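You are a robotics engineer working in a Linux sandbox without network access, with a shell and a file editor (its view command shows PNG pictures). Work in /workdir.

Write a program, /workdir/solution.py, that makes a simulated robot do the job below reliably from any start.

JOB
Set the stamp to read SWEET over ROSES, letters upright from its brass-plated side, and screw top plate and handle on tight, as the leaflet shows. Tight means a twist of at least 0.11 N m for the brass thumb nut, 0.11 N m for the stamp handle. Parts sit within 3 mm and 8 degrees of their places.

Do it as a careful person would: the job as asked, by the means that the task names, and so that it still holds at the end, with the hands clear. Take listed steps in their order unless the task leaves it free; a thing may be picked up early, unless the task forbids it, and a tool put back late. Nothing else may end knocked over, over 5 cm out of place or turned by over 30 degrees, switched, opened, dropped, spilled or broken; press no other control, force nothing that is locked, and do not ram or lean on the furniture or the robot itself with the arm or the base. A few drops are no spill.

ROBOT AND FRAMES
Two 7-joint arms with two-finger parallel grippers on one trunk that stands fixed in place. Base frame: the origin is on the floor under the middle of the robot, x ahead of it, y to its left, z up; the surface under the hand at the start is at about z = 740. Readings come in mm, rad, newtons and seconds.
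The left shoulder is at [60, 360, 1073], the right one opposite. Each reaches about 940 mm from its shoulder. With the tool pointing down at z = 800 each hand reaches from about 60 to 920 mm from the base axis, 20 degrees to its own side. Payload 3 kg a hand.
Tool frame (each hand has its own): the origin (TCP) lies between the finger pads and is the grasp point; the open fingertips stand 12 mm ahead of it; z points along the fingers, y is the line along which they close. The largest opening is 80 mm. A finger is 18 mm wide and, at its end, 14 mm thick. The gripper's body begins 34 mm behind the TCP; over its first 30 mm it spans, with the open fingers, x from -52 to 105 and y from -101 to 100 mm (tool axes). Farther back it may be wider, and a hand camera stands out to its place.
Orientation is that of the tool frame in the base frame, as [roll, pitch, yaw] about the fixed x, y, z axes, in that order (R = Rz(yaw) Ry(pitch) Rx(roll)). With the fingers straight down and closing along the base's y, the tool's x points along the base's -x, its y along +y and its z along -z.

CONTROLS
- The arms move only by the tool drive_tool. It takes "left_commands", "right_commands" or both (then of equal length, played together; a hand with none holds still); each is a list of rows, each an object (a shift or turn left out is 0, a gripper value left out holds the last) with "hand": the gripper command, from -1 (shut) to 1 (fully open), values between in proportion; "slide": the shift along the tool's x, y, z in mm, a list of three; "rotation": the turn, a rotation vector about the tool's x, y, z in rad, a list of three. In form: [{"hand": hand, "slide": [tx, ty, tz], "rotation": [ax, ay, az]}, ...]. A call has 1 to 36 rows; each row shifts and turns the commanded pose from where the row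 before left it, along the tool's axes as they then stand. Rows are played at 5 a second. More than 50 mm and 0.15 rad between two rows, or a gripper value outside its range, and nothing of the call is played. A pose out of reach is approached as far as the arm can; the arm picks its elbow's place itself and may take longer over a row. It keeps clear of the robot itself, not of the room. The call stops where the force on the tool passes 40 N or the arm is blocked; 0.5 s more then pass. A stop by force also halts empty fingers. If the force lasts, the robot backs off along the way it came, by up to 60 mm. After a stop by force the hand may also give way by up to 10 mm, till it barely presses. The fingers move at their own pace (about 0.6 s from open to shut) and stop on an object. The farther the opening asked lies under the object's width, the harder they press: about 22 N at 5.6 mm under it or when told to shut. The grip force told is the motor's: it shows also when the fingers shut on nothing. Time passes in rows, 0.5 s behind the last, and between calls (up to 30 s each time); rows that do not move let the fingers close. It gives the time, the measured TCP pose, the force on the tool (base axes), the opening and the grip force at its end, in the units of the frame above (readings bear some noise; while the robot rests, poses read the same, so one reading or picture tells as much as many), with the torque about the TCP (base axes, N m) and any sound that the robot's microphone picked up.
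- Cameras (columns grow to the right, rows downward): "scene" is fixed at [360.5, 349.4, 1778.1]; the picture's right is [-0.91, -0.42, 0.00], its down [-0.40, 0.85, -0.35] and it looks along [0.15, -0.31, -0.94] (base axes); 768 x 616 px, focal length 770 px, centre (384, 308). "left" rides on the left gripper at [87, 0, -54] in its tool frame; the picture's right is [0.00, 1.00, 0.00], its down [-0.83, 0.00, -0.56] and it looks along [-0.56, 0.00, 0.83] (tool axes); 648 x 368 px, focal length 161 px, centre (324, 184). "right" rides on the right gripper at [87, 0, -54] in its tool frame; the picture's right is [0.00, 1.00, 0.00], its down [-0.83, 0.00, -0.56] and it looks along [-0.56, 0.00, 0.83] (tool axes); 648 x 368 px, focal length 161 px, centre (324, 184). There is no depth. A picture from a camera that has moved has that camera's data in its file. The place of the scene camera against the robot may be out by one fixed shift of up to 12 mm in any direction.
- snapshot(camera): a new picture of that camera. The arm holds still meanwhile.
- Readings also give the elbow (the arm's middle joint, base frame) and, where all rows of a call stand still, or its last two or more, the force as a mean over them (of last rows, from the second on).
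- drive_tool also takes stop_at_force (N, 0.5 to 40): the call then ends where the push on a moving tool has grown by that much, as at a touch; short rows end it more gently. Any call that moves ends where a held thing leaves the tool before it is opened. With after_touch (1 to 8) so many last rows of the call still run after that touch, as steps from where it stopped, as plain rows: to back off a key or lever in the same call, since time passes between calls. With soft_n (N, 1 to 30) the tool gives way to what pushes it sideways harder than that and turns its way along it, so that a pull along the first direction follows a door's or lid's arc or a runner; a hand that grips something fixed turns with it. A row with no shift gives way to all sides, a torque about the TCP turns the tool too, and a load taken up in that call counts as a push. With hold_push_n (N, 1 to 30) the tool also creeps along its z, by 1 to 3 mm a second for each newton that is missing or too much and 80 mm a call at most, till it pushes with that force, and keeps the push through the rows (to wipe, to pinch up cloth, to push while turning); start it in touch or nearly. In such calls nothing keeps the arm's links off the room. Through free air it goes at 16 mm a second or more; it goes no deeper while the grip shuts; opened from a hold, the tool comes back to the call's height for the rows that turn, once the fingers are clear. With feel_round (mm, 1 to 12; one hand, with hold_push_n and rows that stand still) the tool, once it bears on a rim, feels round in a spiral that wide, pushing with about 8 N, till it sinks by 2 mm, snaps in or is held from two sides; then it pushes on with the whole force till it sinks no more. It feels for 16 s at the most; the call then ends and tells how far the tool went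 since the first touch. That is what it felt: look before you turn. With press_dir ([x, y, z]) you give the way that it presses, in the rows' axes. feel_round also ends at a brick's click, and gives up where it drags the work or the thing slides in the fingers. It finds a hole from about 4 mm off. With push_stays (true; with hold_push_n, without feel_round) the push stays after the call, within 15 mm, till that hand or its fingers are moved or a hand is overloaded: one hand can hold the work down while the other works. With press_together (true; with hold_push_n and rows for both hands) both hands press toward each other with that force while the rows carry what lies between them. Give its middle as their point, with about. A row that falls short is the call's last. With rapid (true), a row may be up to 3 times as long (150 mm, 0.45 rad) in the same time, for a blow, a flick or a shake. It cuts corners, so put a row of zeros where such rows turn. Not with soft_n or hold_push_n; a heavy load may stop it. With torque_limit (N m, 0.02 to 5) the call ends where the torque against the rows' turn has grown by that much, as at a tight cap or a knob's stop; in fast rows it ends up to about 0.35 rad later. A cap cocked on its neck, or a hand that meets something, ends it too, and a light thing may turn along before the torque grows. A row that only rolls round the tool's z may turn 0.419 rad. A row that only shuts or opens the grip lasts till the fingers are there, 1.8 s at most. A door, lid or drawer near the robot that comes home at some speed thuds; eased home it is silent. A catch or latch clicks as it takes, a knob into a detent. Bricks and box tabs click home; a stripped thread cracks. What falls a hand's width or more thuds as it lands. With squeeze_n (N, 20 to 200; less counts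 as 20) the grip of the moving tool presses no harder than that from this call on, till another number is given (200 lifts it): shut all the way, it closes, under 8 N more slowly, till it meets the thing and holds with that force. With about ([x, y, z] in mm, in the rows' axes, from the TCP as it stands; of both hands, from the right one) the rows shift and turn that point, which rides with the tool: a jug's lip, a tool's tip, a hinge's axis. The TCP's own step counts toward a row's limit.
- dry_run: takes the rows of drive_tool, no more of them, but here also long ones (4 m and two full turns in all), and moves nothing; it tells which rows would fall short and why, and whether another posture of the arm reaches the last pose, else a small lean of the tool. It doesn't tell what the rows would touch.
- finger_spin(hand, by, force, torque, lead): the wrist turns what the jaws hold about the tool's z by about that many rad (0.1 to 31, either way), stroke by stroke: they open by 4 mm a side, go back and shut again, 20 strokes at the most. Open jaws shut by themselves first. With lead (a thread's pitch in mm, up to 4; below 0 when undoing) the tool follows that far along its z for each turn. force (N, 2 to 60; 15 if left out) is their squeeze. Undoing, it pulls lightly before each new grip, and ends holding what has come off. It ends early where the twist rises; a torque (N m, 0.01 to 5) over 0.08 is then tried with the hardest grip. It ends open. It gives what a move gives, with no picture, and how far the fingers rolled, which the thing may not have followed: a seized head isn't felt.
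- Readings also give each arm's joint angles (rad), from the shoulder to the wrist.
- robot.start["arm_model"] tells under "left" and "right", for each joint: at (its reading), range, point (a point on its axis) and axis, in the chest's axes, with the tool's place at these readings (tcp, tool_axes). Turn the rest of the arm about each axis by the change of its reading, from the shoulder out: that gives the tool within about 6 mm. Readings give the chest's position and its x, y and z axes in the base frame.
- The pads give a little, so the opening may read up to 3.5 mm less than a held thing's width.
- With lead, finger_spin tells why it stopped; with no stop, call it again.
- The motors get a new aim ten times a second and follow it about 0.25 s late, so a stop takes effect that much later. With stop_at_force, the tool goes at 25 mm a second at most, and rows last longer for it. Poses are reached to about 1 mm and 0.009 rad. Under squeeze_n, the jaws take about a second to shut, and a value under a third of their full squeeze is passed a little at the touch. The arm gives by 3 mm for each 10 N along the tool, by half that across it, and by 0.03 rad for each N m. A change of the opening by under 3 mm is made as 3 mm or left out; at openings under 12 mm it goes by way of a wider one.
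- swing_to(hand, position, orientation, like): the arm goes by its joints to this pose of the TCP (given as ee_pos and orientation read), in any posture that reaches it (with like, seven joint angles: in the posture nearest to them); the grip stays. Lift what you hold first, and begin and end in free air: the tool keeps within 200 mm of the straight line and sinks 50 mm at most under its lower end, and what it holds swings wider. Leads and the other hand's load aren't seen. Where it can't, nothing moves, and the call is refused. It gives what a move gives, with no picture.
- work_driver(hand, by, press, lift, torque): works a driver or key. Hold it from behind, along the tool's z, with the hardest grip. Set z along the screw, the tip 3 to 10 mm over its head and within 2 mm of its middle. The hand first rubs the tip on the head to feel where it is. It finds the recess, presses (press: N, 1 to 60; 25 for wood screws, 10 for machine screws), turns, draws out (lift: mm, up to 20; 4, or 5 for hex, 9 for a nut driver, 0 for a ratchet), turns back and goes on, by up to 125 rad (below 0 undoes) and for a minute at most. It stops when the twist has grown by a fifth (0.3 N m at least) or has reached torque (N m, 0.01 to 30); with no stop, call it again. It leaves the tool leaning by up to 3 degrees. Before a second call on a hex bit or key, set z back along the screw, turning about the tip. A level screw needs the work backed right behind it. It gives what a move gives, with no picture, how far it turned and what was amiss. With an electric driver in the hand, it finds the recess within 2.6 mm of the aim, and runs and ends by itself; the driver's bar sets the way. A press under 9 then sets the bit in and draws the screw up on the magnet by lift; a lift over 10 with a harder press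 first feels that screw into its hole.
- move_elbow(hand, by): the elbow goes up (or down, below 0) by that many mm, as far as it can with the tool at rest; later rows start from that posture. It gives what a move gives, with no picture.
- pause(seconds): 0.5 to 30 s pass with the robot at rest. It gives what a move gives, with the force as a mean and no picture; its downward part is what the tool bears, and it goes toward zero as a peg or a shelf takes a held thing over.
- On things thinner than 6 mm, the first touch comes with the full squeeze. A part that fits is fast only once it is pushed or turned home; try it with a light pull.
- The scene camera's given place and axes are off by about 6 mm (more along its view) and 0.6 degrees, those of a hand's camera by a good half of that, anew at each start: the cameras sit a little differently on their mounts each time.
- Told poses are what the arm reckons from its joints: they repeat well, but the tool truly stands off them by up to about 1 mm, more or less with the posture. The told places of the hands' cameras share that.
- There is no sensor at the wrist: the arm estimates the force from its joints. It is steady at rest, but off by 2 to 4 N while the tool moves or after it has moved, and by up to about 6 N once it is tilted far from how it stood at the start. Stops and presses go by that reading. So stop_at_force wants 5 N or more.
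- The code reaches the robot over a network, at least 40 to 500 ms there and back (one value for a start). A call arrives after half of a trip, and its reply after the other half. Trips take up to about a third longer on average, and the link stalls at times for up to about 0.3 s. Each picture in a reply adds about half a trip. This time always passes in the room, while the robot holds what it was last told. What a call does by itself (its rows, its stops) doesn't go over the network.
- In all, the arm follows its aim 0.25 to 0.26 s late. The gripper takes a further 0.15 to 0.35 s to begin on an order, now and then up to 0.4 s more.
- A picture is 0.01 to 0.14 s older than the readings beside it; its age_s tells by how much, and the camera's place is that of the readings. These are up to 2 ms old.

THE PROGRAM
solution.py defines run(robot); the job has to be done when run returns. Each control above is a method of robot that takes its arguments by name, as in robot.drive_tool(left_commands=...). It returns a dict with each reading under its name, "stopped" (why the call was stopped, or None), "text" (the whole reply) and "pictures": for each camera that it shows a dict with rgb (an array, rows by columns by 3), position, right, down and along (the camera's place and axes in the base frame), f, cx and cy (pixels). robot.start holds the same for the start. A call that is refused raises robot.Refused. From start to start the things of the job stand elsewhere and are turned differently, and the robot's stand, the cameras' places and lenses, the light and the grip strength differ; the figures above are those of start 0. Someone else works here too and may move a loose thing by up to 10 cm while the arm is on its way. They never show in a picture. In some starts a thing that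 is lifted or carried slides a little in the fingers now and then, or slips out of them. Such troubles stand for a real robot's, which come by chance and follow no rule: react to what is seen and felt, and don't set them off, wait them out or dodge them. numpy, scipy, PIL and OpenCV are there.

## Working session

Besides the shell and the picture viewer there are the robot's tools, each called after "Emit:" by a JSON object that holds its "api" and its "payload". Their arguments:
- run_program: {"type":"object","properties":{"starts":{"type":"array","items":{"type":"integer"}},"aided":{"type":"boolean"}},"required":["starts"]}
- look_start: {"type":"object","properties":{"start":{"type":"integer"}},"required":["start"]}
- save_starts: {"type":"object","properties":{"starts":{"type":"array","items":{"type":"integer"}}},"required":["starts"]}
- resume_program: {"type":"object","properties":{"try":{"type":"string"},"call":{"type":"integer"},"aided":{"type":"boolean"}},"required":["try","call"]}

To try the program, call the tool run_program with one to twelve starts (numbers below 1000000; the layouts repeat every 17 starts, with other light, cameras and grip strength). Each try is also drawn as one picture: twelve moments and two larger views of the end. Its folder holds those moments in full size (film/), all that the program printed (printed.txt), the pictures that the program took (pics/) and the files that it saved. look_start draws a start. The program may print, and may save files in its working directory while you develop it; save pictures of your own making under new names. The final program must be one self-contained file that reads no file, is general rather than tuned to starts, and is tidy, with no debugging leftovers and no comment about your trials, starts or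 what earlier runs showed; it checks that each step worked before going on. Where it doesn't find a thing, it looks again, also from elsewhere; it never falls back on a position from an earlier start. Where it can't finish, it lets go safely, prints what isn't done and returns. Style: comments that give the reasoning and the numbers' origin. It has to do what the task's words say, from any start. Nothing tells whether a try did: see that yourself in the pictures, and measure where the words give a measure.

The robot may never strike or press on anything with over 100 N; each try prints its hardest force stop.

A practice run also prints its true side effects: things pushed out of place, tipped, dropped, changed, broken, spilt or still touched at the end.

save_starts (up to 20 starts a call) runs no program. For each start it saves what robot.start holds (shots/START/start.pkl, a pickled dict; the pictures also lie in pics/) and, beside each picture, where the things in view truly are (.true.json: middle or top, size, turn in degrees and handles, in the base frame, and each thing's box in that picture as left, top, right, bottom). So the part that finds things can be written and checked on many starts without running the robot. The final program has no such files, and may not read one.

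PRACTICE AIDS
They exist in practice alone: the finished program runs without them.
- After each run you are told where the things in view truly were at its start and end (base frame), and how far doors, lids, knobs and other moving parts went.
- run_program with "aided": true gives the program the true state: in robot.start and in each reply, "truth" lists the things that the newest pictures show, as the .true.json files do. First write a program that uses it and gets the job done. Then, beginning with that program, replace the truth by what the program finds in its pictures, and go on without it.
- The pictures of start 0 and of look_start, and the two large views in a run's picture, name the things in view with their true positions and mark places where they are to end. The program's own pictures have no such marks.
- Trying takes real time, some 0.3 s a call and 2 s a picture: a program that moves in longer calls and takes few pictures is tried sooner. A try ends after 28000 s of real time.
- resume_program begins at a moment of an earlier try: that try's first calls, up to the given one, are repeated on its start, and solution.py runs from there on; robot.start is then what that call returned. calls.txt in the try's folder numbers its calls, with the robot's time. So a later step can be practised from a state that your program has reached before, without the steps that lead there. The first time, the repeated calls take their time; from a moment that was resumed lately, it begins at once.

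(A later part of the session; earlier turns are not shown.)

```bash
cd /workdir; sed -n 1,420p src/d_parts.py
```

```text
# --------------------------------------------------------------------------------------
# The loose parts. A part's frame lies at the middle of its foot, with z along its axis;
# a block's x is the reading direction, the plate's x its width.
# --------------------------------------------------------------------------------------
WOOD, BRASS, RED, DULL = range(4)       # a nut's foot is dull: it mirrors the ground


def lathe(*profile):
    """Points on a convex turned body, from (height, radius) pairs."""
    return np.array([(r * np.cos(a), r * np.sin(a), z) for z, r in profile for a in circle(18)])


@dataclass(eq=False)
class Kind:
    name: str
    pieces: list            # convex pieces, each as (points, colour)
    boxes: list             # for keeping clear of it
    height: float
    width: float            # where the fingers take it
    waist: float            # the height of that place
    grip_depth: float       # how far the fingertips reach down from its top when it stands
    rests: list             # how it can lie on a level surface: (tilt, height of its middle)


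LETTER = Kind(
    "block", [(box.corners(), colour) for box, colour in zip(BLOCK, (WOOD, WOOD, RED))], BLOCK,
    height=BLOCK_HEIGHT, width=HEAD, waist=23.0, grip_depth=7.5,
    rests=[(0, 16), (np.pi / 2, 9.5), (np.pi, 16)])
NUT = Kind(
    "thumb nut",
    [(lathe((4, 8.7), (10.5, 8.7), (14, 3)), BRASS), (lathe((0, 8.7), (4, 8.7)), DULL)],
    [slab(0, 0, 17, 17, 0, 14)],
    height=14.0, width=18.0, waist=6.0, grip_depth=11.8,
    rests=[(0, 7), (np.pi / 2, 9), (np.pi, 7)])
HANDLE = Kind(
    "handle",
    [(lathe((0, 9), (3, 9), (9, 6)), RED),
     (lathe((9, 6), (14, 7), (24, 14), (35, 14), (42, 5)), RED)],
    [slab(0, 0, 17, 17, 0, 18), slab(0, 0, 26, 26, 18, 42)],
    height=42.0, width=28.0, waist=29.5, grip_depth=21.0,
    rests=[(0, 21), (np.pi / 2, 14), (1.38, 13), (np.pi, 21)])
PLATE = Kind(       # it is clear: only its stud has a colour
    "top plate", [(lathe((PLATE_THICK, STUD_RADIUS), (14, STUD_RADIUS)), BRASS)],
    [slab(0, 0, PLATE_WIDTH, PLATE_LENGTH, 0, PLATE_THICK), slab(0, 0, 5, 5, 0, 14)],
    height=14.0, width=PLATE_WIDTH, waist=3.0, grip_depth=17.0, rests=[(0, 7)])


@dataclass(eq=False)
class Part:
    kind: Kind
    pose: np.ndarray
    score: float = 0.0      # how well it matches the pictures
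    letter: str = None

    @property
    def middle(self):
        return carry(self.pose, UP * self.kind.height / 2)

    @property
    def tilt(self):
        return np.arccos(np.clip(self.pose[2, 2], -1, 1))

    @property
    def lying(self):
        return np.sin(self.tilt) > 0.5

    @property
    def heading(self):
        """The direction toward which its axis is tipped."""
        return np.arctan2(self.pose[1, 2], self.pose[0, 2])

    @property
    def bottom(self):
        """The height of its lowest point."""
        if self.kind is PLATE:
            return self.boxes()[0].corners()[:, 2].min()
        return min(carry(self.pose, points)[:, 2].min() for points, _ in self.kind.pieces)

    def boxes(self):
        return [box.moved(self.pose) for box in self.kind.boxes]

    def opaque_boxes(self):
        return self.boxes()[1:] if self.kind is PLATE else self.boxes()


def resting(kind, middle, yaw, tilt):
    """A part's pose, its axis tipped toward the yaw's direction."""
    return make_pose(middle, rot("z", yaw) @ rot("y", tilt)) @ make_pose(-UP * kind.height / 2)


def pivoted(part, axis, turns):
    """A part's poses when turned about an axis through its middle."""
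    pivot = make_pose(part.middle)
    return [pivot @ small_pose(np.r_[0, 0, 0, axis * turn]) @ inv(pivot) @ part.pose
            for turn in turns]


def nearest_views(views, point, count):
    """The views that show a level patch round a point largest."""
    around = point + np.array([(x, y, 0) for x, y in product((-9, 9), repeat=2)])
    showing = [view for view in views if view.sees(around).all() and not view.hidden(point)]
    showing.sort(key=lambda view: (point - view.eye)[2] / norm(view.eye - point) ** 3)
    return showing[:count]


# ---- Outlines, by colour ---------------------------------------------------------------
BOX_SIDES = np.array([(0, 1, 3, 2), (4, 5, 7, 6), (0, 1, 5, 4),     # by a Box's corners
                      (2, 3, 7, 6), (0, 2, 6, 4), (1, 3, 7, 5)])
EDGE_WEIGHT = 3.0       # an edge is a line, and is to count about as much as a face
RUBBER_WEIGHT = 3       # the rubber is small, but it alone tells a block's ends apart


def square(size):
    return np.ones((size, size), np.uint8)


def inked(view):
    """Brightness without the red channel, which is the first to be overexposed."""
    return view.rgb[..., 1:].mean(2, np.float32)


def hues(view):
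    """Redness and yellowness, as logarithms of ratios: these hardly change in a shadow."""
    logs = np.log(cv2.GaussianBlur(view.rgb.astype(np.float32), (0, 0), 0.6) + 8)
    return logs[..., 0] - logs[..., 1], logs[..., 1] - logs[..., 2]


def doubled(vectors):
    """Vectors with their angles doubled, so that an edge is the same either way round."""
    x, y = np.moveaxis(vectors, -1, 0)
    return np.stack([x * x - y * y, 2 * x * y], -1) / np.maximum(np.hypot(x, y), 1e-6)[..., None]


def edge_evidence(view):
    """The direction of the sharp edges at each pixel, as a doubled vector up to 1 long."""
    down, across = np.gradient(np.log(cv2.GaussianBlur(inked(view), (0, 0), 0.6) + 12))
    strongest = cv2.dilate(np.hypot(down, across), square(3)) + 0.05    # grain reaches 0.02
    return doubled(np.dstack([down, -across])) / strongest[..., None]


def warmth_over_ground(view, redness, yellowness):
    """Above zero where a pixel is warmer in colour than the ground round it.

    In this mix the green mat and the grey board are alike, and every part lies 0.2 or more
    above them. The ground is what is left when all that is under 70 px wide is taken away.
    """
    warmth = 0.62 * redness + 0.78 * yellowness
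    ground = cv2.resize(warmth, None, fx=0.125, fy=0.125, interpolation=cv2.INTER_AREA)
    ground = cv2.morphologyEx(ground, cv2.MORPH_OPEN, square(9))
    warmth = warmth - cv2.resize(cv2.blur(ground, (3, 3)), warmth.shape[::-1])
    warmth += 0.25 * ((view.rgb[..., 0] > 248) & (warmth > 0.05))   # overexposure pales the wood
    # The true outline lies about halfway up a blurred edge.
    return warmth - np.clip(0.45 * cv2.dilate(warmth, square(5)), 0.14, 0.33)


def weigh_colours(view, kit, fitted, leaflet):
    """Give a view the evidence for wood, brass and red at each pixel, from -1 to 1, and
    for edges, which alone show a block before a rack.

    Before the pale fittings only the brass's and the red's own hues tell; before the
    red-brown holder, the blocks' wood is 0.1 to 0.25 more yellow than red.
    """
    redness, yellowness = hues(view)
    warm, red, deep_red, brass = (np.clip(over / 0.1, -1, 1) for over in (
        warmth_over_ground(view, redness, yellowness),
        redness - 0.52, redness - 0.72, yellowness - 0.8))      # midway between the materials
    before_ground = [np.minimum(warm, np.minimum(-red, 0.6 - 0.4 * brass)),
                     np.minimum(warm, np.minimum(-deep_red, 0.55 + 0.45 * brass)),
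                     np.minimum(warm, 0.3 + 0.7 * red)]
    before_fixtures = [np.minimum(0, -deep_red), np.minimum(brass, -red), deep_red]
    holder_boxes = [box.moved(kit) for box in [DECK] + POSTS]
    holder = ndimage.binary_erosion(view.outside(holder_boxes, 0) == 0, iterations=2)
    holder &= view.free * view.outside(fitted, 2) > 0
    if holder.any():
        paler = (yellowness - redness)[holder]
        paler -= np.percentile(paler, 40)
        before_fixtures[WOOD][holder] = np.clip((paler - 0.11) / 0.06, -1, 1)
    plain = view.outside([box.moved(kit) for box in FIXTURES] + fitted, 2)[..., None] > 0
    colours = np.where(plain, np.dstack(before_ground), np.dstack(before_fixtures))
    colours[..., BRASS] = ndimage.grey_closing(colours[..., BRASS], 7)      # fill in its gleam
    # Above its white margin, the leaflet has pictures of the very parts.
    pictured = [Box(box.low + 25 * UP, box.high, box.pose) for box in leaflet[:1]]
    usable = view.free * view.outside(pictured, 2)
    view.evidence = np.dstack([colours, edge_evidence(view)]) * usable[..., None]
    view.screens = holder_boxes + fitted


def draw_box_edges(layer, view, corners, outline, thickness):
    """Draw the edges of those sides of a box that face the camera, as doubled vectors."""
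    cv2.fillConvexPoly(layer, cv2.convexHull(outline), (0, 0), shift=4)
    middles = corners[BOX_SIDES].mean(1)
    facing = BOX_SIDES[((middles - corners.mean(0)) * (view.eye - middles)).sum(1) > 0]
    starts, ends = outline[facing.ravel()], outline[np.roll(facing, 1, 1).ravel()]
    for start, end, way in zip(starts.tolist(), ends.tolist(), doubled(unit(1.0 * ends - starts))):
        cv2.line(layer, start, end, (EDGE_WEIGHT * way).tolist(), thickness, shift=4)


def draw(view, kind, pose, fine=3):
    """How much of each pixel each colour covers, and a block's edges, in a window; and
    the window's corner. The pieces are drawn enlarged, from far to near."""
    pieces = [(carry(pose, points), BRASS if colour == DULL and pose[2, 2] < 0.5 else colour)
              for points, colour in kind.pieces]
    pieces.sort(key=lambda piece: -norm(piece[0].mean(0) - view.eye))
    outlines = [np.clip(view.project(points), -100, 750) for points, _ in pieces]
    corner = np.floor(np.vstack(outlines).min(0)).astype(int) - 2
    size = np.ceil(np.vstack(outlines).max(0)).astype(int) - corner + 3
    colours, edges = (np.zeros((*size[::-1] * fine, depth), np.float32) for depth in (3, 2))
    paints = np.eye(4, 3) * (1, 1, RUBBER_WEIGHT if kind is LETTER else 1)
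    for outline, (points, colour) in zip(outlines, pieces):
        outline = np.round(((outline - corner + 0.5) * fine - 0.5) * 2 ** 4).astype(np.int32)
        cv2.fillConvexPoly(colours, cv2.convexHull(outline), paints[colour].tolist(), shift=4)
        if kind is LETTER:
            draw_box_edges(edges, view, points, outline, fine)
    layers = [cv2.resize(layer, size, interpolation=cv2.INTER_AREA) for layer in (colours, edges)]
    return np.dstack(layers), corner


def window(image, corner, size):
    """A cut-out of the image, with zeros beyond its border."""
    cut = np.zeros((size[1], size[0]) + image.shape[2:], image.dtype)
    (left, top), (right, bottom) = np.clip([corner, corner + size], 0, image.shape[1::-1])
    if left < right and top < bottom:
        x, y = corner
        cut[top - y:bottom - y, left - x:right - x] = image[top:bottom, left:right]
    return cut


def most_evidence(view, part):
    """What a perfect match would gather. Where colours tell nothing, little is expected,
    and real edges are blurred to about half their drawn strength."""
    cover, corner = draw(view, part.kind, part.pose)
    telling = np.where(window(view.evidence, corner, cover.shape[1::-1]) != 0, 1.0, 0.2)
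    return 1 + (np.abs(cover) * telling * (1, 1, 1, 0.55, 0.55)).sum()


def match_outline(views, kind, poses, shifts):
    """The pose and shift at which a part's outline covers the most evidence.

    Returns the part, whose score is 1 for a perfect match, and the sum of the evidence.
    """
    best = (None, -np.inf)
    for pose in poses:
        middle, total = Part(kind, pose).middle, 0.0
        for view in views:
            cover, corner = draw(view, kind, pose)
            moves = view.project(middle + shifts) - view.project(middle)
            reach = int(min(np.abs(moves).max(), 80)) + 3
            patch = window(view.evidence, corner - reach, np.array(cover.shape[1::-1]) + 2 * reach)
            sums = sum(cv2.matchTemplate(patch[..., k], cover[..., k], cv2.TM_CCORR)
                       for k in np.flatnonzero(cover.any((0, 1))))
            total += sample(sums, moves + reach, cv2.INTER_CUBIC)
        if total.max() > best[1]:
            best = (Part(kind, shifted(pose, shifts[total.argmax()])), total.max())
    part, total = best
    part.score = total / sum(most_evidence(view, part) for view in views)
    return part, total


def refine_outline(views, part, reach=4.0):
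    """The same part with its place, and its turn about the upright, fitted more finely."""
    round_about = part.kind is not LETTER and np.sin(part.tilt) < 0.1
    for turn in (0.24, 0.08):
        poses = pivoted(part, UP, [0] if round_about else np.linspace(-turn, turn, 5))
        part, total = match_outline(views, part.kind, poses, level_shifts(reach, reach / 8))
        reach = 1.5
    return part, total


def propped(views, part):
    """The part as it may lie with one end or side on something higher."""
    for size in (1.0, 1.0, 0.4):
        along = part.pose[:3, 2]
        for axis in [unit(np.cross(along, UP)), UP] + [along] * (part.kind is LETTER):
            poses = pivoted(part, axis, size * np.linspace(-0.3, 0.3, 5))
            part, total = match_outline(views, part.kind, poses, cube_shifts(3 * size, size))
    return part, total


def explain(views, boxes):
    """Take a known thing's pixels out of the evidence, so that they count for no other."""
    for view in views:
        view.evidence[view.outside(boxes, 1) == 0] = -0.01


# ---- Letters ---------------------------------------------------------------------------
# The ink on the blocks' top faces, in cells of 1 mm: x from -7 to 7, y from 6 down to -4.
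GLYPHS = """
     .....     |....        ...|   ........    |   +++++++++.  |  .......      |     .....     |
    .+. .+.    |.+#+    .   .#.|   .##+...+.   |  .+..+#+..+.  |  .+#+..++.    |   .++...++.   |
    ++   ..    | .#+   .#.  .+ |    ##.   ..   |   .  .#+  ..  |   +#+   ##    |   +#.   .#+   |
    +#.        |  ##.  +#+  +. |    ##.        |      +#+      |   +#+   ##.   |  .##     +#.  |
    .##+.      |  +#. .###  +  |    ##. .+     |      +#+      |   +#+  .#+    |  .#+     +#+  |
     .####.    |  .#+ +.+#. +  |    ##++++     |      +#+      |   +#+..+#.    |  +#+     +#+  |
       .+#+    |   ##.+ .#++.  |    ##.  .     |      +#+      |   +#+.+#+     |  .#+     +#+  |
    .    +#    |   +##+  ###   |    ##.        |      +#+      |   +#+ .#+     |  .##     +#.  |
    +    ++    |   .##   +#+   |    ##.    +   |      +#+      |   +#+  .#+    |   +#.   .#+   |
    ++...+.    |    #+   .#.   |   .##+...++   |     .+##.     |   +#+   +#.   |    ++. .++.   |
    ......     |    ..    +.   |   .........   |     .....     |  .....   ...  |     .....     |
"""
FACE_STEP, FACE_HALF = 0.5, 9.0     # the grid on which faces are compared
LEGIBLE = 0.68          # a real face correlates by 0.7 or more, anything else by 0.65 at most


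def face_pattern(index):
    """A top face's brightness on the grid of level_grid."""
    ink = np.array([[" .+#".index(c) / 3 for c in row.split("|")[index]]
                    for row in GLYPHS.strip("\n").split("\n")])
    x, y, _ = np.moveaxis(level_grid((0, 0, 0), FACE_HALF, FACE_HALF, FACE_STEP), -1, 0)
    face = 1 - 0.9 * ndimage.map_coordinates(ink, [6 - y, x + 7], order=1, mode="grid-constant")
    face[(np.abs(x) < 6.8) & (np.abs(y + 7.1) < 0.7)] = 0.25    # the underline tells up from down
    return ndimage.gaussian_filter(face, 1.0).astype(np.float32)


FACES = {letter: face_pattern(index) for index, letter in enumerate("SWETRO")}


def evenly_lit(patch, step):
    """Divide by the brightness between the strokes: the hand's shadow often lies on a face."""
    smooth = cv2.GaussianBlur(patch, (0, 0), 0.5 / step)
    paper = cv2.morphologyEx(smooth, cv2.MORPH_CLOSE, square(2 * round(2 / step) + 1))
    return patch / np.maximum(paper, 8)     # no stroke is as wide as those 4 mm


def match_face(views, poses, reach, letters=tuple(FACES)):
    """The block whose top face correlates best with the pictures, shifted by up to reach."""
    grid = level_grid((0, 0, BLOCK_HEIGHT), FACE_HALF + reach, FACE_HALF + reach, FACE_STEP)
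    images = [inked(view) for view in views]
    best = None
    for pose in poses:
        patches = [evenly_lit(sample(image, view.project(carry(pose, grid))), FACE_STEP)
                   for view, image in zip(views, images)]
        for letter in letters:
            score = np.mean([cv2.matchTemplate(patch, FACES[letter], cv2.TM_CCOEFF_NORMED)
                             for patch in patches], 0)
            if best is None or score.max() > best[0]:
                best = (score.max(), score, pose, letter)
    _, score, pose, letter = best
    fine = cv2.resize(score, None, fx=5, fy=5, interpolation=cv2.INTER_CUBIC)
    peak = np.array(np.unravel_index(fine.argmax(), fine.shape)) - (len(fine) - 1) / 2
    return Part(LETTER, pose @ flat_pose(*(peak * FACE_STEP / 5), 0, 0), float(fine.max()), letter)


def read_block(views, foot, reach):
    """An upright block near a point, turned any way, with its letter."""
    part = match_face(views, turned(make_pose(foot), circle(15)), reach)
    return match_face(views, turned(part.pose, np.linspace(-0.12, 0.12, 9)), 1.5)


# ---- Which way up a nut is -------------------------------------------------------------
def hollowness(views, nut):
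    """How much darker a nut's foot is in its middle than round it, as a logarithm.

    Near views that face the foot count for more; with none, the result is zero.
    """
    shifts, total, weights = level_shifts(1.2, 0.4)[:, None], np.zeros(1), 0.3

    def brightness(view, radius):
        ring = shifts + carry(nut.pose, lathe((0, radius)))
        return np.log(sample(view.rgb, view.project(ring))[..., :2].mean(2) + 4)

    for view in views:
        way = nut.pose[:3, 3] - view.eye
        weight = max(0.0, unit(way) @ nut.pose[:3, 2] - 0.25) * 170 ** 2 / (way @ way)
        darker = np.percentile(brightness(view, 5.8), 20, axis=1) - brightness(view, 0)[:, 0]
        total, weights = total + weight * darker, weights + weight
    return total.max() / weights


def turn_nut(views, nut):
    """The nut as it rests. Its outline is only a little larger when it has fallen over,
    but then its threaded hollow mostly shows as a dark spot."""
    options = []
    for tilt, height in NUT.rests:
        on_its_side = np.sin(tilt) > 0.1
        if len(views) > 1 or not on_its_side:       # one view can't tell a lying one
            for yaw in circle(15) if on_its_side else [0.0]:
                pose = resting(NUT, (*nut.middle[:2], nut.bottom + height), yaw, tilt)
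                options.append(match_outline(views, NUT, [pose], level_shifts(4, 0.5)))
    (standing, total), *others = options
    signs = [hollowness(views, other) + 2 * (more / max(total, 1.0) - 1) for other, more in others]
    # This measure is 0.1 at most for a standing nut and about 0.3 or more for a fallen one.
    return others[np.argmax(signs)][0] if max(signs) > 0.22 else standing


# ---- Searching -------------------------------------------------------------------------
# The colours that must show near a spot for a kind to be worth trying, with their weights.
SIGNS = {LETTER: (1, 0, RUBBER_WEIGHT), NUT: (0, 1, 0), HANDLE: (0, 0, 1)}


def shelf_grid(shelf, height, step):
    """Points at a height over a box's top, and half a block's length beyond its edges."""
    middle, half = (shelf.low + shelf.high) / 2, (shelf.high - shelf.low) / 2 + 16
    return carry(shelf.pose, level_grid((*middle[:2], shelf.high[2] + height), *half[:2], step))


def support_levels(shelves, point):
    """The heights of the surfaces that a part near this point may rest on."""
    tops = [shelf.top(point + level_shifts(12, 12)).max() for shelf in shelves]
    return np.unique(np.round([top for top in tops if top > 0], 1))


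def mosaic(views, grid, values):
    """What the pictures show at a grid's points, by values(view, pixels), the nearer ones
    counting for more. It fades to zero where there are only distant ones."""
    total, weights = np.zeros((2,) + grid.shape[:-1], np.float32)
    for view in views:
        weight = view.sees(grid) * (200 / norm(grid - view.eye, axis=-1)) ** 3
        total += weight * values(view, view.project(grid))
        weights += weight
    return total / (weights + 0.15)


def promise_at(views, grid, weights):
    """How far the pictures agree that something of these colours is at each point."""
    def strongest(view, pixels):
        return sample((view.evidence[..., :3] * np.float32(weights)).max(2), pixels)

    return mosaic(views, grid, strongest)
```

```bash
cd /workdir; sed -n 421,740p src/d_parts.py
```

```text
def peaks(scores, points, least, apart):
    """The best points, one after the other. The caller may lower scores meanwhile."""
    while scores.max() > least:
        index = np.unravel_index(scores.argmax(), scores.shape)
        scores[norm((points - points[index])[..., :2], axis=-1) < apart] = -1
        yield points[index]


def face_likeness(views, grid):
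    """How well each point of a 1 mm grid correlates with any top face, turned any way."""
    ink = mosaic(views, grid, lambda view, pixels: evenly_lit(sample(inked(view), pixels), 1.0) - 1)
    radii = norm(level_grid((0, 0, 0), FACE_HALF, FACE_HALF, 1.0), axis=-1)
    disc, best = np.float32(radii < HEAD / 2 - 0.2), np.zeros_like(ink)
    for face, degrees in product(FACES.values(), range(0, 360, 15)):
        pattern = ndimage.rotate(face, degrees, reshape=False, order=1, mode="nearest")[::2, ::2]
        pattern = (pattern - pattern[disc > 0].mean()) * disc
        best = np.maximum(best, cv2.filter2D(ink, -1, pattern / norm(pattern)))
    spread = cv2.filter2D(ink ** 2, -1, disc) - cv2.filter2D(ink, -1, disc) ** 2 / disc.sum()
    return best / np.sqrt(np.maximum(spread, 0) + 0.3)      # grain alone is to count for little


def find_upright_blocks(views, shelves):
    """The blocks whose faces can be read, whatever their colour and their ground."""
    grids = [shelf_grid(shelf, BLOCK_HEIGHT, 1.0) for shelf in shelves]
    scores = np.concatenate([face_likeness(views, grid).ravel() for grid in grids])
    blocks = []
    for spot in peaks(scores, np.vstack([grid.reshape(-1, 3) for grid in grids]), LEGIBLE, 12):
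        near = nearest_views(views, spot, 3)
        readings = [read_block(near, (*spot[:2], level), 4)
                    for level in support_levels(shelves, spot) if len(near) > 1]
        block = max(readings, key=lambda block: block.score, default=None)
        if block and block.score > LEGIBLE:
            blocks.append(block)
    return blocks


def rough_matches(views, shelves, spot):
    """The best match near a spot for each kind, each way to rest and each surface."""
    shifts = level_shifts(18, 1.2)
    shares = np.mean([sample(view.evidence[..., :3], view.project(spot + shifts)) > 0.5
                      for view in views], (0, 1))
    for kind, weights in SIGNS.items():
        if shares @ weights > 0.013:        # a patch of some 4 mm square
            rests = kind.rests[:1] if kind is NUT else kind.rests       # see turn_nut
            for (tilt, height), level in product(rests, support_levels(shelves, spot)):
                span = 2 * np.pi if np.sin(tilt) > 0.1 else np.pi / 2 if kind is LETTER else 0.1
                poses = [resting(kind, (*spot[:2], level + height), yaw, tilt)
                         for yaw in np.arange(0, span, 0.3)]
                yield match_outline(views[:3], kind, poses, shifts)


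def identify(views, shelves, spot):
    """The part whose outline best explains the pictures near a spot, or None."""
    near = nearest_views(views, spot, 5)
    if len(near) < 2:
        return None
    options = sorted(rough_matches(near, shelves, spot), key=second, reverse=True)[:3]
    part, total = max((refine_outline(near, part) for part, _ in options),
                      key=second, default=(None, 0))
    if part is None or part.score < 0.15:
        return None
    if part.kind is not NUT and part.lying:
        leaning, more = propped(near, part)
        part = leaning if more > 1.1 * total else part      # more freedom always gains a little
    if part.score < 0.33:       # shadows and the fittings' corners stay under 0.25
        return None
    return turn_nut(nearest_views(views, spot, 8), part) if part.kind is NUT else part


def find_parts(views, shelves, fitted):
    """All blocks, nuts and handles that rest on these boxes, but for the fitted ones."""
    def loose(part):
        return all(norm(part.middle - other.middle) > 8 for other in fitted)

    parts = list(filter(loose, find_upright_blocks(views, shelves)))
    for part in parts + [part for part in fitted if part.kind is not LETTER]:
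        explain(views, part.opaque_boxes())
    grids = [shelf_grid(shelf, 8, 3.0) for shelf in shelves]
    maps = [promise_at(views, grid, (1, 1, RUBBER_WEIGHT)) for grid in grids]
    promise = np.concatenate([ndimage.gaussian_filter(one, 1.5).ravel() for one in maps])
    points = np.vstack([grid.reshape(-1, 3) for grid in grids])
    for spot in peaks(promise, points, 0.08, 15):
        part = identify(views, shelves, spot)
        if part and loose(part):
            parts.append(part)
            explain(views, part.boxes())
            promise[np.min([box.distance(points) for box in part.boxes()], 0) < 10] = -1
    return parts


# ---- The clear plate -------------------------------------------------------------------
PLATE_EDGES = rim(0, 0, PLATE_THICK, PLATE_WIDTH, PLATE_LENGTH, True)


def colour_logs(view):
    return np.log(cv2.GaussianBlur(view.rgb.astype(np.float32), (0, 0), 0.8) + 8)


def plate_sights(views, pose):
    """Its edges are faint, and paler or darker by the light: any change of colour counts."""
    for view in views:
        yield view, colour_logs(view), 0.012, PLATE_EDGES[view.sees(carry(pose, PLATE_EDGES[:, 0]))]


def laid_down(ground, pose):
    """The plate's pose at this place and turn, come to rest on whatever is under it."""
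    under = level_grid((0, 0, 0), PLATE_WIDTH / 2, PLATE_LENGTH / 2, 1.9).reshape(-1, 3)
    middle = Part(PLATE, pose).middle
    for _ in range(4):          # the more it tilts, the less ground it covers
        floor = ground.under(carry(pose, under))
        # It lies on that face of the ground's convex hull which is under its middle.
        faces = ConvexHull(np.vstack([floor, floor[0] - 99 * UP]) - middle).equations
        faces = faces[faces[:, 2] > 0.4]
        *normal, offset = faces[(faces[:, 3] / faces[:, 2]).argmax()]
        across = unit(np.cross(pose[:3, 1], normal))
        middle = middle + UP * (PLATE.height / 2 - offset) / normal[2]
        axes = np.c_[across, np.cross(normal, across), normal]
        pose = make_pose(middle, axes) @ make_pose(-UP * PLATE.height / 2)
    return pose


def fit_plate(views, ground, pose):
    """The plate lying near a pose; its score is the share of its edges that show."""
    for reaches in ((5, 4, 3), (3, 2, 1.5)):
        pose = laid_down(ground, pose)
        x, share = fit_edges(lambda x: pose @ flat_pose(x[0], x[1], 0, x[2]), (3, 3, 0.06),
                             lambda placed: plate_sights(views, placed), reaches)
        pose = pose @ flat_pose(x[0], x[1], 0, x[2])
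    return Part(PLATE, laid_down(ground, pose), share)


def outline_contrast(views, images, pose):
    """The mean colour step across the plate's sides, each taken as a whole."""
    steps = [0.0]
    for (view, image), out in product(zip(views, images), np.unique(PLATE_EDGES[:, 2], axis=0)):
        side = PLATE_EDGES[(PLATE_EDGES[:, 2] == out).all(1), 0]
        side = side[view.sees(carry(pose, side))]
        if len(side) > 8:
            inner, outer = (sample(image, view.project(carry(pose, side + k * out)))
                            for k in (-3, 3))
            steps.append(min(norm(np.median(inner - outer, 0)), 0.1))   # more is another thing's
    return np.mean(steps)


def plate_round(views, ground, spot):
    """The plate that has its stud near a spot, or None."""
    stud, _ = match_outline(views, PLATE, [make_pose(spot - 10 * UP)], cube_shifts(5, 1))
    poses = [laid_down(ground, pose) for pose in turned(stud.pose, circle(3, 180))]
    poses = [pose for pose in poses if abs(Part(PLATE, pose).middle - stud.middle)[2] < 5]
    if not poses:
        return None
    images = [colour_logs(view) for view in views]
    pose = max(poses, key=lambda pose: outline_contrast(views, images, pose))
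    plate = fit_plate(views, ground, pose)
    plate.score += 0.3 * stud.score     # the thin stud scores from -0.5 up, a mere glint under -0.8
    return plate if norm(plate.middle - stud.middle) < 6 and plate.score > 0.2 else None


def find_plate(views, kit, ground):
    """The plate, by its stud amid its outline; or None."""
    explain(views, [box.moved(kit) for box in STUDS + [BRASS_PLATE]])
    grids = carry(kit, [level_grid((-50, 0, z), 210, 200, 2.5) for z in range(10, 75, 4)])
    in_the_air = grids[..., 2] > ground.under(grids)[..., 2] + 5
    promise = np.where(in_the_air, promise_at(views, grids, (0.1, 1, 0.1)), -1)
    found = []
    for spot in islice(peaks(promise, grids, -0.2, 10), 6):
        near = nearest_views(views, spot, 5)
        if len(near) > 1:
            found.append(plate_round(near, ground, spot))
    return max(filter(None, found), key=lambda plate: plate.score, default=None)


# ---- A close look ----------------------------------------------------------------------
STOP_EDGES = rim(0, 0, RACK_TOP, 86, 166, True, 2.5)        # round all four corner stops
KIT_EDGES = np.vstack([RACK_EDGES, STOP_EDGES[(np.abs(STOP_EDGES[:, 0, :2]) > (24, 64)).all(1)]]
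                      + [rim(REST_X, side * REST_Y, REST_TOP, 36, 12, True) for side in (1, -1)])


def unhidden(view, pose, edges, screens):
    """Those of the posed edge samples that the picture shows."""
    points = carry(pose, edges[:, 0])
    short = points + 4 * unit(view.eye - points)        # so that no box hides its own edges
    hidden = np.any([box.crossing(view.eye, short, 1.0) < 1 for box in screens], 0)
    return edges[view.sees(points) & ~hidden]


def sight_kit(view, kit, screens):
    """The kit's frame from its pale fittings in one picture, or None if they don't show.

    The camera looks aslant, so a millimetre of error in its told height would shift all
    that it sees by as much. That height is put right here.
    """
    edges = unhidden(view, kit, KIT_EDGES, screens)
    edges = edges[norm(carry(kit, edges[:, 0]) - view.eye, axis=1) < 270]

    def fit(spread, reaches):
        return fit_edges(lambda x: kit @ flat_pose(*x), spread,
                         lambda _: [(view, red_of(view), 4.0, edges)], reaches)

    x, share = fit((2, 2, 1.0, 0.01), (3, 2, 1.5))
    far, far_share = fit((6, 6, 1.0, 0.03), (8, 5, 3, 2, 1.5))      # the board slides easily
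    if far_share > share + 0.1:
        x, share = far, far_share
    if share < 0.35:
        return None
    trust = 4.0 if share * len(edges) > 80 else 0.6     # few edges hardly tell height from place
    view.correct(make_pose(UP * np.clip(-x[2], -trust, trust)))
    return kit @ flat_pose(x[0], x[1], 0, x[3])


def sight_holder(view, kit, filled, screens):
    """The holder's frame from its pockets and letters: it has 1 mm of play on the board."""
    edges = np.vstack([rim(x, y, POST_TOP, HEAD, HEAD, True, 4) for x, y in POCKETS[:filled]]
                      + [rim(x, y, DECK_TOP, POCKET, POCKET, False) for x, y in POCKETS[filled:]])

    def place(x):
        return kit @ flat_pose(x[0], x[1], 0, x[2])

    def sights(pose):
        return [(view, red_of(view), 2.0, unhidden(view, pose, edges, screens))]

    return place(fit_edges(place, (0.7, 0.7, 0.005), sights, (2.5, 1.5))[0])


def steepness(eye, part):
    """The sine of the angle at which a camera looks down on a part's top."""
    return unit(eye - part.middle - UP * part.kind.height / 2)[2]


def recognise(views, ground, part):
    """The part as the last of these close pictures shows it, or None if it is no longer
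    near its place. The others help to tell which way up a nut is."""
    view = ([view for view in views if not view.hidden(part.middle)] or views)[-1]
    if part.kind is PLATE:
        plate = fit_plate([view], ground, part.pose)
        if plate.score > 0.6:
            return plate
        stud, _ = match_outline([view], PLATE, [part.pose], level_shifts(3, 0.5))
        return stud if stud.score > -0.3 else None      # in some lights only the stud shows
    if part.kind is LETTER:
        upright = part.tilt < 0.1
        block = read_block([view], (*part.middle[:2], part.bottom), 8)
        if block.score > (LEGIBLE if upright else 0.82):    # a lying block shows its letter too
            return block
        if upright and steepness(view.eye, part) > 0.6:     # its face would have shown
            return None
    found, _ = refine_outline([view], part, 8)
    found.letter = part.letter
    if part.kind is NUT:
        found = turn_nut(views, found)
        if found.tilt < 0.1:
            found, _ = refine_outline([view], found)
    # Before the holder, only a nut's bright side shows; but then nothing else is like it.
    return found if found.score > (0.15 if part.kind is NUT else 0.3) else None


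# ---- The surroundings ------------------------------------------------------------------
LEAFLET_WIDTH, LEAFLET_HEIGHT, LEAFLET_LEAN = 420.0, 310.0, 0.46        # on its card stand
MAP_STEP = 4.0


def covered_mat(views, kit, grid):
    """Which points of the table are seen, and which of them look green in hardly any picture."""
    board = carry(kit, level_grid((-55, 0, BOARD_TOP), 120, 290, 10))
    seen, green = np.zeros((2,) + grid.shape[:2])
    for view in views:
        redness, in_view = hues(view)[0], board[view.sees(board)]
        if len(in_view):        # the grey board tells the camera's colour cast
            grey = np.percentile(sample(redness, view.project(in_view)), 30)
            shown = view.sees(grid) & (norm(grid - view.eye, axis=-1) < 450)
            seen += shown
            green += shown & (sample(redness, view.project(grid)) < grey - 0.14)
    known = (seen > 1) & (BOARD.moved(kit).distance(grid + UP) > 6)
    return known, known & (green <= 0.2 * seen)


def find_leaflet(local, known, covered):
    """The pose of the leaflet's foot on this grid in the kit's frame, or None. It is the
    edge, behind the board, with bare mat before it and none behind."""
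    patch, matches = level_grid((0, 0, 0), 260, 260, MAP_STEP), []
    foot = Box((0, -LEAFLET_WIDTH / 2, -99), (100, LEAFLET_WIDTH / 2, 99))
    for yaw in np.radians(np.arange(-30, 31)):
        turned_patch = patch @ rot("z", yaw)
        gap = foot.distance(turned_patch)
        pattern = np.where(np.abs(gap) < 14, -np.sign(gap), 0) * (turned_patch[..., 0] < 80)
        score = cv2.filter2D(known * (2.0 * covered - 1), -1, pattern / np.abs(pattern).sum())
        score[local[..., 0] < BOARD.high[0]] = 0
        x, y, _ = local[np.unravel_index(score.argmax(), score.shape)]
        matches.append((score.max(), flat_pose(x, y, 0, yaw)))
    score, pose = max(matches, key=first)
    return pose if score > 0.5 else None


def find_surroundings(views, kit):
    """The leaflet, as a list of boxes, and points on whatever else lies on the mat."""
    local = level_grid((0, 0, 0), 420, 640, MAP_STEP)
    grid = carry(kit, local)
    known, covered = covered_mat(views, kit, grid)
    foot, half, leaflet = find_leaflet(local, known, covered), LEAFLET_WIDTH / 2, []
    if foot is not None:
        leaning = foot @ make_pose(axes=rot("y", LEAFLET_LEAN))
        leaflet = [Box((-4, -half, 0), (150, half, LEAFLET_HEIGHT), kit @ leaning),
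                   Box((0, -half, 0), (220, half, 2), kit @ foot)]
        covered &= Box((-8, -half - 8, -1), (400, half + 8, 1), foot).distance(local) > 0
    # What is left and wider than any part, such as a cloth, is taken for a heap.
    cores = ndimage.distance_transform_edt(covered) * MAP_STEP > 24
    heaps = ndimage.binary_dilation(cores, iterations=10, mask=covered)
    heights = np.minimum(10 + MAP_STEP * ndimage.distance_transform_edt(heaps), 55)
    return leaflet, (grid + heights[..., None] * UP)[heaps]
```

```bash
cd /workdir; cat src/f_plan.py
```

```text
# --------------------------------------------------------------------------------------
# Planning. All costs are on one scale: about 1 for an easy grip, over 4 for an awkward
# one, and infinite for what can't be done.
# --------------------------------------------------------------------------------------
TRAVEL = 102.0          # the TCP's height over the table on its way: a held block clears the studs
PAD_POINT = 6.0         # the pads' middle of contact, ahead of the TCP
FINGER_TIP, FINGER_HALF = 12.0, 9.0     # from the task: ahead of the TCP, and half its width
ALL_ROUND, QUARTERS = circle(30), circle(90)
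# Standing a part up takes a quarter turn of the hand, shared between its leans at gripping
# and at letting go. Beyond these limits the camera or the body would meet the table.
LEANS = (0, -0.12, 0.12, -0.24, 0.24, -0.4, 0.4, -0.52, 0.52, -0.62, 0.7, 0.85, 0.93, 1.02)
LEAST_LEAN, MOST_LEAN = -0.8, 1.2


@lru_cache(maxsize=None)
def hand_points(opening):
    """Points all over the hand, the closer together the nearer they are to its tips."""
    return np.vstack([box.surface(float(np.clip(-box.high[2] / 7, 3, 14)))
                      for box in hand_boxes(opening)])


class Relief:
    """All that stands on the table as a height map, to keep the hand clear of it.

    Whatever is clear of a height map can be reached from straight above.
    """
    STEP, CORNER, CELLS = 2.0, np.array([150.0, -800.0]), (520, 800)
    # Room in mm, and the cost of having less. Places are known to about a millimetre.
    MARGINS = ((0, np.inf), (2, 6.0), (4, 2.0), (8, 0.6), (16, 0.15))

    def __init__(self, table, boxes, heaps):
        self.heights = np.full(self.CELLS, table, np.float32)
        for box in boxes:
            low, high = self.cell(box.corners().min(0)), self.cell(box.corners().max(0))
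            xs, ys = np.mgrid[low[0]:high[0] + 1, low[1]:high[1] + 1]
            ground = np.dstack([np.dstack([xs, ys]) * self.STEP + self.CORNER, 0 * xs])
            self.heights[xs, ys] = np.maximum(self.heights[xs, ys], box.top(ground))
        self.grown = [self.widened(self.heights, room) for room, _ in self.MARGINS]
        self.soft = np.zeros(self.CELLS, np.float32)
        self.soft[self.cell(heaps)] = heaps[:, 2]
        self.soft = self.widened(self.soft, 4)

    def cell(self, points):
        index = np.rint((np.asarray(points)[..., :2] - self.CORNER) / self.STEP).astype(int)
        return tuple(np.clip(index[..., k], 0, self.CELLS[k] - 1) for k in (0, 1))

    def under(self, points):
        """The points of the map under these."""
        return points * (1, 1, 0) + self.heights[self.cell(points)][..., None] * UP

    def widened(self, heights, radius):
        size = 2 * int(radius / self.STEP) + 1
        return cv2.dilate(heights, cv2.getStructuringElement(cv2.MORPH_ELLIPSE, (size, size)))

    def cramp(self, points):
        """What it costs to have the hand's points here; infinite if they would hit."""
        cell, z = self.cell(points), points[:, 2]
        cost = max(0.0, (self.soft[cell] - z).max()) / 12       # a cloth may be brushed
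        for grown, (_, price) in zip(self.grown, self.MARGINS):
            if (grown[cell] + 1.0 > z).any():
                return cost + price
        return cost

    def open_places(self, arms):
        """Level places with the most room round them, that both arms reach well."""
        steps = self.widened(self.heights, 24) + self.widened(-self.heights, 24)
        low = self.heights < self.heights.min() + BOARD_TOP + 2
        room = ndimage.distance_transform_edt(low & (self.soft == 0)) * self.STEP
        places = level_grid((520, 0, 0), 140, 280, 20).reshape(-1, 3)
        places, cells = self.under(places), self.cell(places)
        far = np.max([norm((places - arm.shoulder)[:, :2], axis=1) for arm in arms], 0)
        # Room beyond half the hand's width is of no use; a steep lean is easiest near by.
        worth = np.minimum(room[cells], 110) - np.abs(places[:, 0] - 460) / 10
        worth[(steps[cells] > 1) | (self.soft[cells] > 0) | (far > 730)] = 0
        return list(islice(peaks(worth, places, 40, 70), 12))


@dataclass
class Grip:
    kind: Kind
    tool: np.ndarray        # the tool's pose at the part
    hold: np.ndarray        # the part's pose in the tool once the fingers have squared it
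    width: float
    opening: float
    cost: float


@dataclass
class Plan:
    cost: float = np.inf
    arm: Arm = None
    grip: Grip = None
    release: np.ndarray = None      # the tool's pose where it lets go


def grip_pose(point, tips, yaw, lean):
    """The tool with its pads' middle over a point and its fingertips' lowest corner at tips."""
    tool = tool_pose(point, yaw, lean)
    tool = shifted(tool, -PAD_POINT * tool[:3, 2])
    return at_height(tool, tips + FINGER_TIP * np.cos(lean) + FINGER_HALF * abs(np.sin(lean)))


# A purchase is where the pads can take a part: (point, height of the tips, yaw, width, cost).
def plate_purchases(plate):
    """By its long edges, at or near the middle; the tips reach under it if there is room."""
    rises = ((-3, 0), (1.5, 0.5), (3, 2))
    for y, (rise, cost), turn in product((0, -10, 10, -25, 25), rises, QUARTERS[1::2]):
        point = carry(plate.pose, (0, y, PLATE_THICK / 2))
        lower_edge = point[2] - PLATE_THICK / 2 - PLATE_WIDTH / 2 * abs(plate.pose[2, 0])
        yield point, lower_edge + rise, yaw_of(plate.pose) + turn, PLATE_WIDTH, cost + abs(y) / 20


def lying_purchases(part):
    """Low down and across its axis; if need be, higher up or end to end."""
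    kind = part.kind
    rises = ((2, 0), (4.5, 0.4), (8, 2.5)) if kind is NUT else ((2, 0), (6, 0.4), (11, 1.2))
    ways = [(kind.waist, turn, kind.width, 0.0) for turn in QUARTERS[::2]]
    if kind is not NUT:
        ways += [(kind.height / 2, turn, kind.height, 1.0) for turn in QUARTERS[1::2]]
    for (along, turn, width, cost), (rise, extra) in product(ways, rises):
        point = carry(part.pose, UP * along)
        tips = max(part.bottom + rise, point[2] - 11)       # the pads must cover its axis
        yield point, tips, part.heading + turn, width, cost + extra


def standing_purchases(part, for_seating):
    """From the top. A block for its seat is taken high, to go down far between the letters."""
    kind, depth, width = part.kind, part.kind.grip_depth, part.kind.width
    if kind is LETTER and part.tilt > 2:
        depth, width = 15, STEM
    elif kind is LETTER and not for_seating:
        depth = 13
    elif kind is HANDLE and part.tilt > 2:      # on its head: down to the knob
        depth = 35
    rises = ((0, 0), (3, 0.8), (6, 2.5)) if kind is NUT and not for_seating else ((0, 0),)
    for turn, (rise, cost) in product(QUARTERS if kind is LETTER else ALL_ROUND, rises):
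        tips = part.bottom + kind.height - depth + rise
        yield part.middle, tips, yaw_of(part.pose) + turn, width, cost


def grips(part, for_seating):
    """The ways to take a part, whether or not the arm can: for its seat, or to shift it."""
    kind, pose = part.kind, part.pose
    purchases = (plate_purchases(part) if kind is PLATE else lying_purchases(part) if part.lying
                 else standing_purchases(part, for_seating))
    # Beside a wall, a part is taken near the pads' edge and with a narrow gap on each side.
    leans, asides, gaps = LEANS, (0, -3, 3, -6, 6), ((9, 0.0), (5, 0.7), (2.5, 2.0))
    if for_seating:         # what is screwed must be on the tool's axis
        leans, asides, gaps = leans[:5 if kind is LETTER else 1], asides[:1], gaps[:2]
    # Shutting fingers square a standing block that is turned by up to 25 degrees, and a
    # lying nut is about as wide whichever way it is taken.
    most = {(LETTER, False): 0.4, (NUT, True): 1.4}.get((kind, part.lying), 0)
    skews = np.arange(-most, most + 0.1, 0.2)
    for (point, tips, yaw, width, cost), skew, lean in product(purchases, skews, leans):
        across = np.array([np.cos(yaw), np.sin(yaw), 0])
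        if kind is PLATE:
            lean += np.arcsin(pose[:3, 2] @ across)
        squared, tool = (grip_pose(point, tips, yaw + turn, lean) for turn in (0, skew))
        cost += 3 * abs(skew) + (3 if for_seating else 0.5) * abs(lean)
        for aside in asides:
            hold = inv(shifted(squared, aside * across)) @ pose
            for gap, extra in gaps:
                yield Grip(kind, shifted(tool, aside * across), hold, width, width + 2 * gap,
                           cost + extra + (aside / 4) ** 2)


def stud_grips(plate):
    """Where the plate's edges can't be got at, it is lifted by its stud."""
    normal = plate.pose[:3, 2]
    for yaw, off in product(plate.heading + ALL_ROUND, (0, -0.15, 0.15, -0.3, 0.3)):
        tips = carry(plate.pose, UP * (PLATE_THICK + 2 + FINGER_HALF * abs(off)))
        lean = np.arctan2(normal @ (np.cos(yaw), np.sin(yaw), 0), normal[2])
        tool = tool_pose(tips, yaw, lean + off) @ make_pose(-FINGER_TIP * UP)
        if abs(tool[:3, 1] @ normal) < 0.06:        # the pads are square to the plate
            yield Grip(PLATE, tool, inv(tool) @ plate.pose, 2 * STUD_RADIUS, 18.0, 1 + 5 * abs(off))


def effort(arm, relief, tool, opening):
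    """The cost of coming down to a pose from the travelling height."""
    cost = arm.strain(tool)
    if cost < np.inf:
        cost += relief.cramp(carry(tool, hand_points(opening)))
    if cost < np.inf:
        cost += 0.3 * arm.strain(at_height(tool, TABLE_Z + TRAVEL))
    return cost


def cheapest(arms, relief, options, releases):
    """The best plan over arms and grips; releases(arm, grip) gives (cost, pose) pairs."""
    best = Plan()
    for grip, arm in product(sorted(options, key=lambda grip: grip.cost), arms):
        if grip.cost >= best.cost:
            break
        cost = grip.cost + arm.grudge(grip.tool) + effort(arm, relief, grip.tool, grip.opening)
        if cost < best.cost:
            cost += relief.cramp(carry(grip.tool, hand_points(grip.width))) / 2
        if cost < best.cost:
            more, release = min(releases(arm, grip), key=first, default=(np.inf, None))
            if cost + more < best.cost:
                best = Plan(cost + more, arm, grip, release)
    return best


def plan_seating(arms, relief, part, seat):
    """How to bring a part to its seat in one grip."""
    unread = part.kind is LETTER and part.letter is None
    if unread or part.tilt > 0.3 or (part.kind is PLATE and abs(part.pose[2, 0]) > 0.04):
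        return Plan()
    seats = turned(seat, {LETTER: [0], PLATE: [0, np.pi]}.get(part.kind, ALL_ROUND))

    def releases(arm, grip):
        for pose in seats:
            tool = pose @ inv(grip.hold)
            # The fingers themselves come down to the neighbours; the rest must have room.
            yield effort(arm, relief, shifted(tool, 24 * UP), grip.width) + arm.strain(tool), tool

    return cheapest(arms, relief, grips(part, True), releases)


def release_leans(part, grip):
    """The leans at which a shifted part may be let go, each with its extra cost."""
    lean, axis = tool_angles(grip.tool)[1], grip.hold[:3, 2]
    leans = [(lean, 6.0)]           # at worst it is only brought out into the open
    if part.tilt > 2.2:             # upside down: lay it on its side first
        leans += [(lean + way * turn, 0.0) for way in (1, -1) for turn in (1.5, 1.3)]
    elif abs(axis[1]) < 0.7:        # stand it up; it rights itself from the last few degrees
        upright = np.arctan2(axis[0], -axis[2])
        shorts = [(0, 0), (0.07, 0.35), (0.14, 0.7)] + [(0.5, 1.0)] * (part.kind is NUT)
        leans += [(upright - np.sign(upright) * short, extra) for short, extra in shorts]
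    return [(lean, extra) for lean, extra in leans if LEAST_LEAN < lean < MOST_LEAN]


def plan_shifting(arms, relief, part, kit):
    """How to set a part down at an open place, if possible upright."""
    kind, options = part.kind, grips(part, False)
    places, known = relief.open_places(arms), {}
    if kind is PLATE:       # only its rests leave room for the fingertips under its edges
        places, options = [carry(kit, (REST_X, 0, REST_TOP))], chain(options, stud_grips(part))

    def set_down(arm, grip, lean, place, yaw, spare=1.0):
        """The cost and the tool's pose; spare is the room that it is granted in height."""
        tool = tool_pose(place, yaw, lean)
        held = Part(kind, tool @ grip.hold)
        tool, axis = shifted(tool, place - (*held.middle[:2], held.bottom)), held.pose[:2, 2]
        # What is left lying is best stood up from the end that points to the shoulder.
        askew = norm(axis) - axis @ unit((arm.shoulder - place)[:2])
        return effort(arm, relief, shifted(tool, spare * UP), grip.opening) + askew, tool

    def best_spots(arm, grip, lean):
        """Places and yaws to set it down at. They are alike for like grips."""
        pose = tool_pose(UP, 0, lean) @ grip.hold
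        if kind is PLATE:
            return product(places, yaw_of(kit) - yaw_of(pose) + QUARTERS[::2])
        key = (arm.name, round(lean, 1), *np.round(pose[:2, 2]))
        if key not in known:
            known[key] = sorted(product(places, ALL_ROUND),
                                key=lambda spot: set_down(arm, grip, lean, *spot, 12)[0])
        return known[key][:3]

    def releases(arm, grip):
        for lean, extra in release_leans(part, grip):
            for spot in best_spots(arm, grip, lean):
                cost, tool = set_down(arm, grip, lean, *spot)
                yield cost + extra, tool

    return cheapest(arms, relief, options, releases)


# Ways round at either end of a path: up, or back from the leaflet, which leans over it.
DETOURS = ((0, 0, 0), (0, 0, 50), (-50, 0, 0), (-30, 50, 0), (-30, -50, 0), (-110, 0, 0),
           (-110, 70, 0), (-110, -70, 0), (-220, 0, 50))


def route(arm, relief, goal, points):
    """Waypoints to the goal on which these points of the tool's frame keep clear."""
    start, options = arm.tool, []
    for out, back in sorted(product(DETOURS, DETOURS), key=lambda pair: np.abs(pair).sum()):
        goals = [shifted(start, out)] * any(out) + [shifted(goal, back)] * any(back) + [goal]
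        poses = [pose for a, b in zip([start] + goals, goals) for pose in arm.between(a, b, 20)]
        costs = [relief.cramp(carry(pose, points)) + min(arm.strain(pose), 20) / 2
                 for pose in poses]
        options.append((max(costs) + np.abs([out, back]).sum() / 200, goals))
        if max(costs) < max(costs[0], costs[-1]) + 0.7:     # hardly worse than its ends
            break
    cost, goals = min(options, key=first)
    if cost == np.inf:
        raise Mishap(f"the {arm.name} arm has no clear way")
    return goals
```

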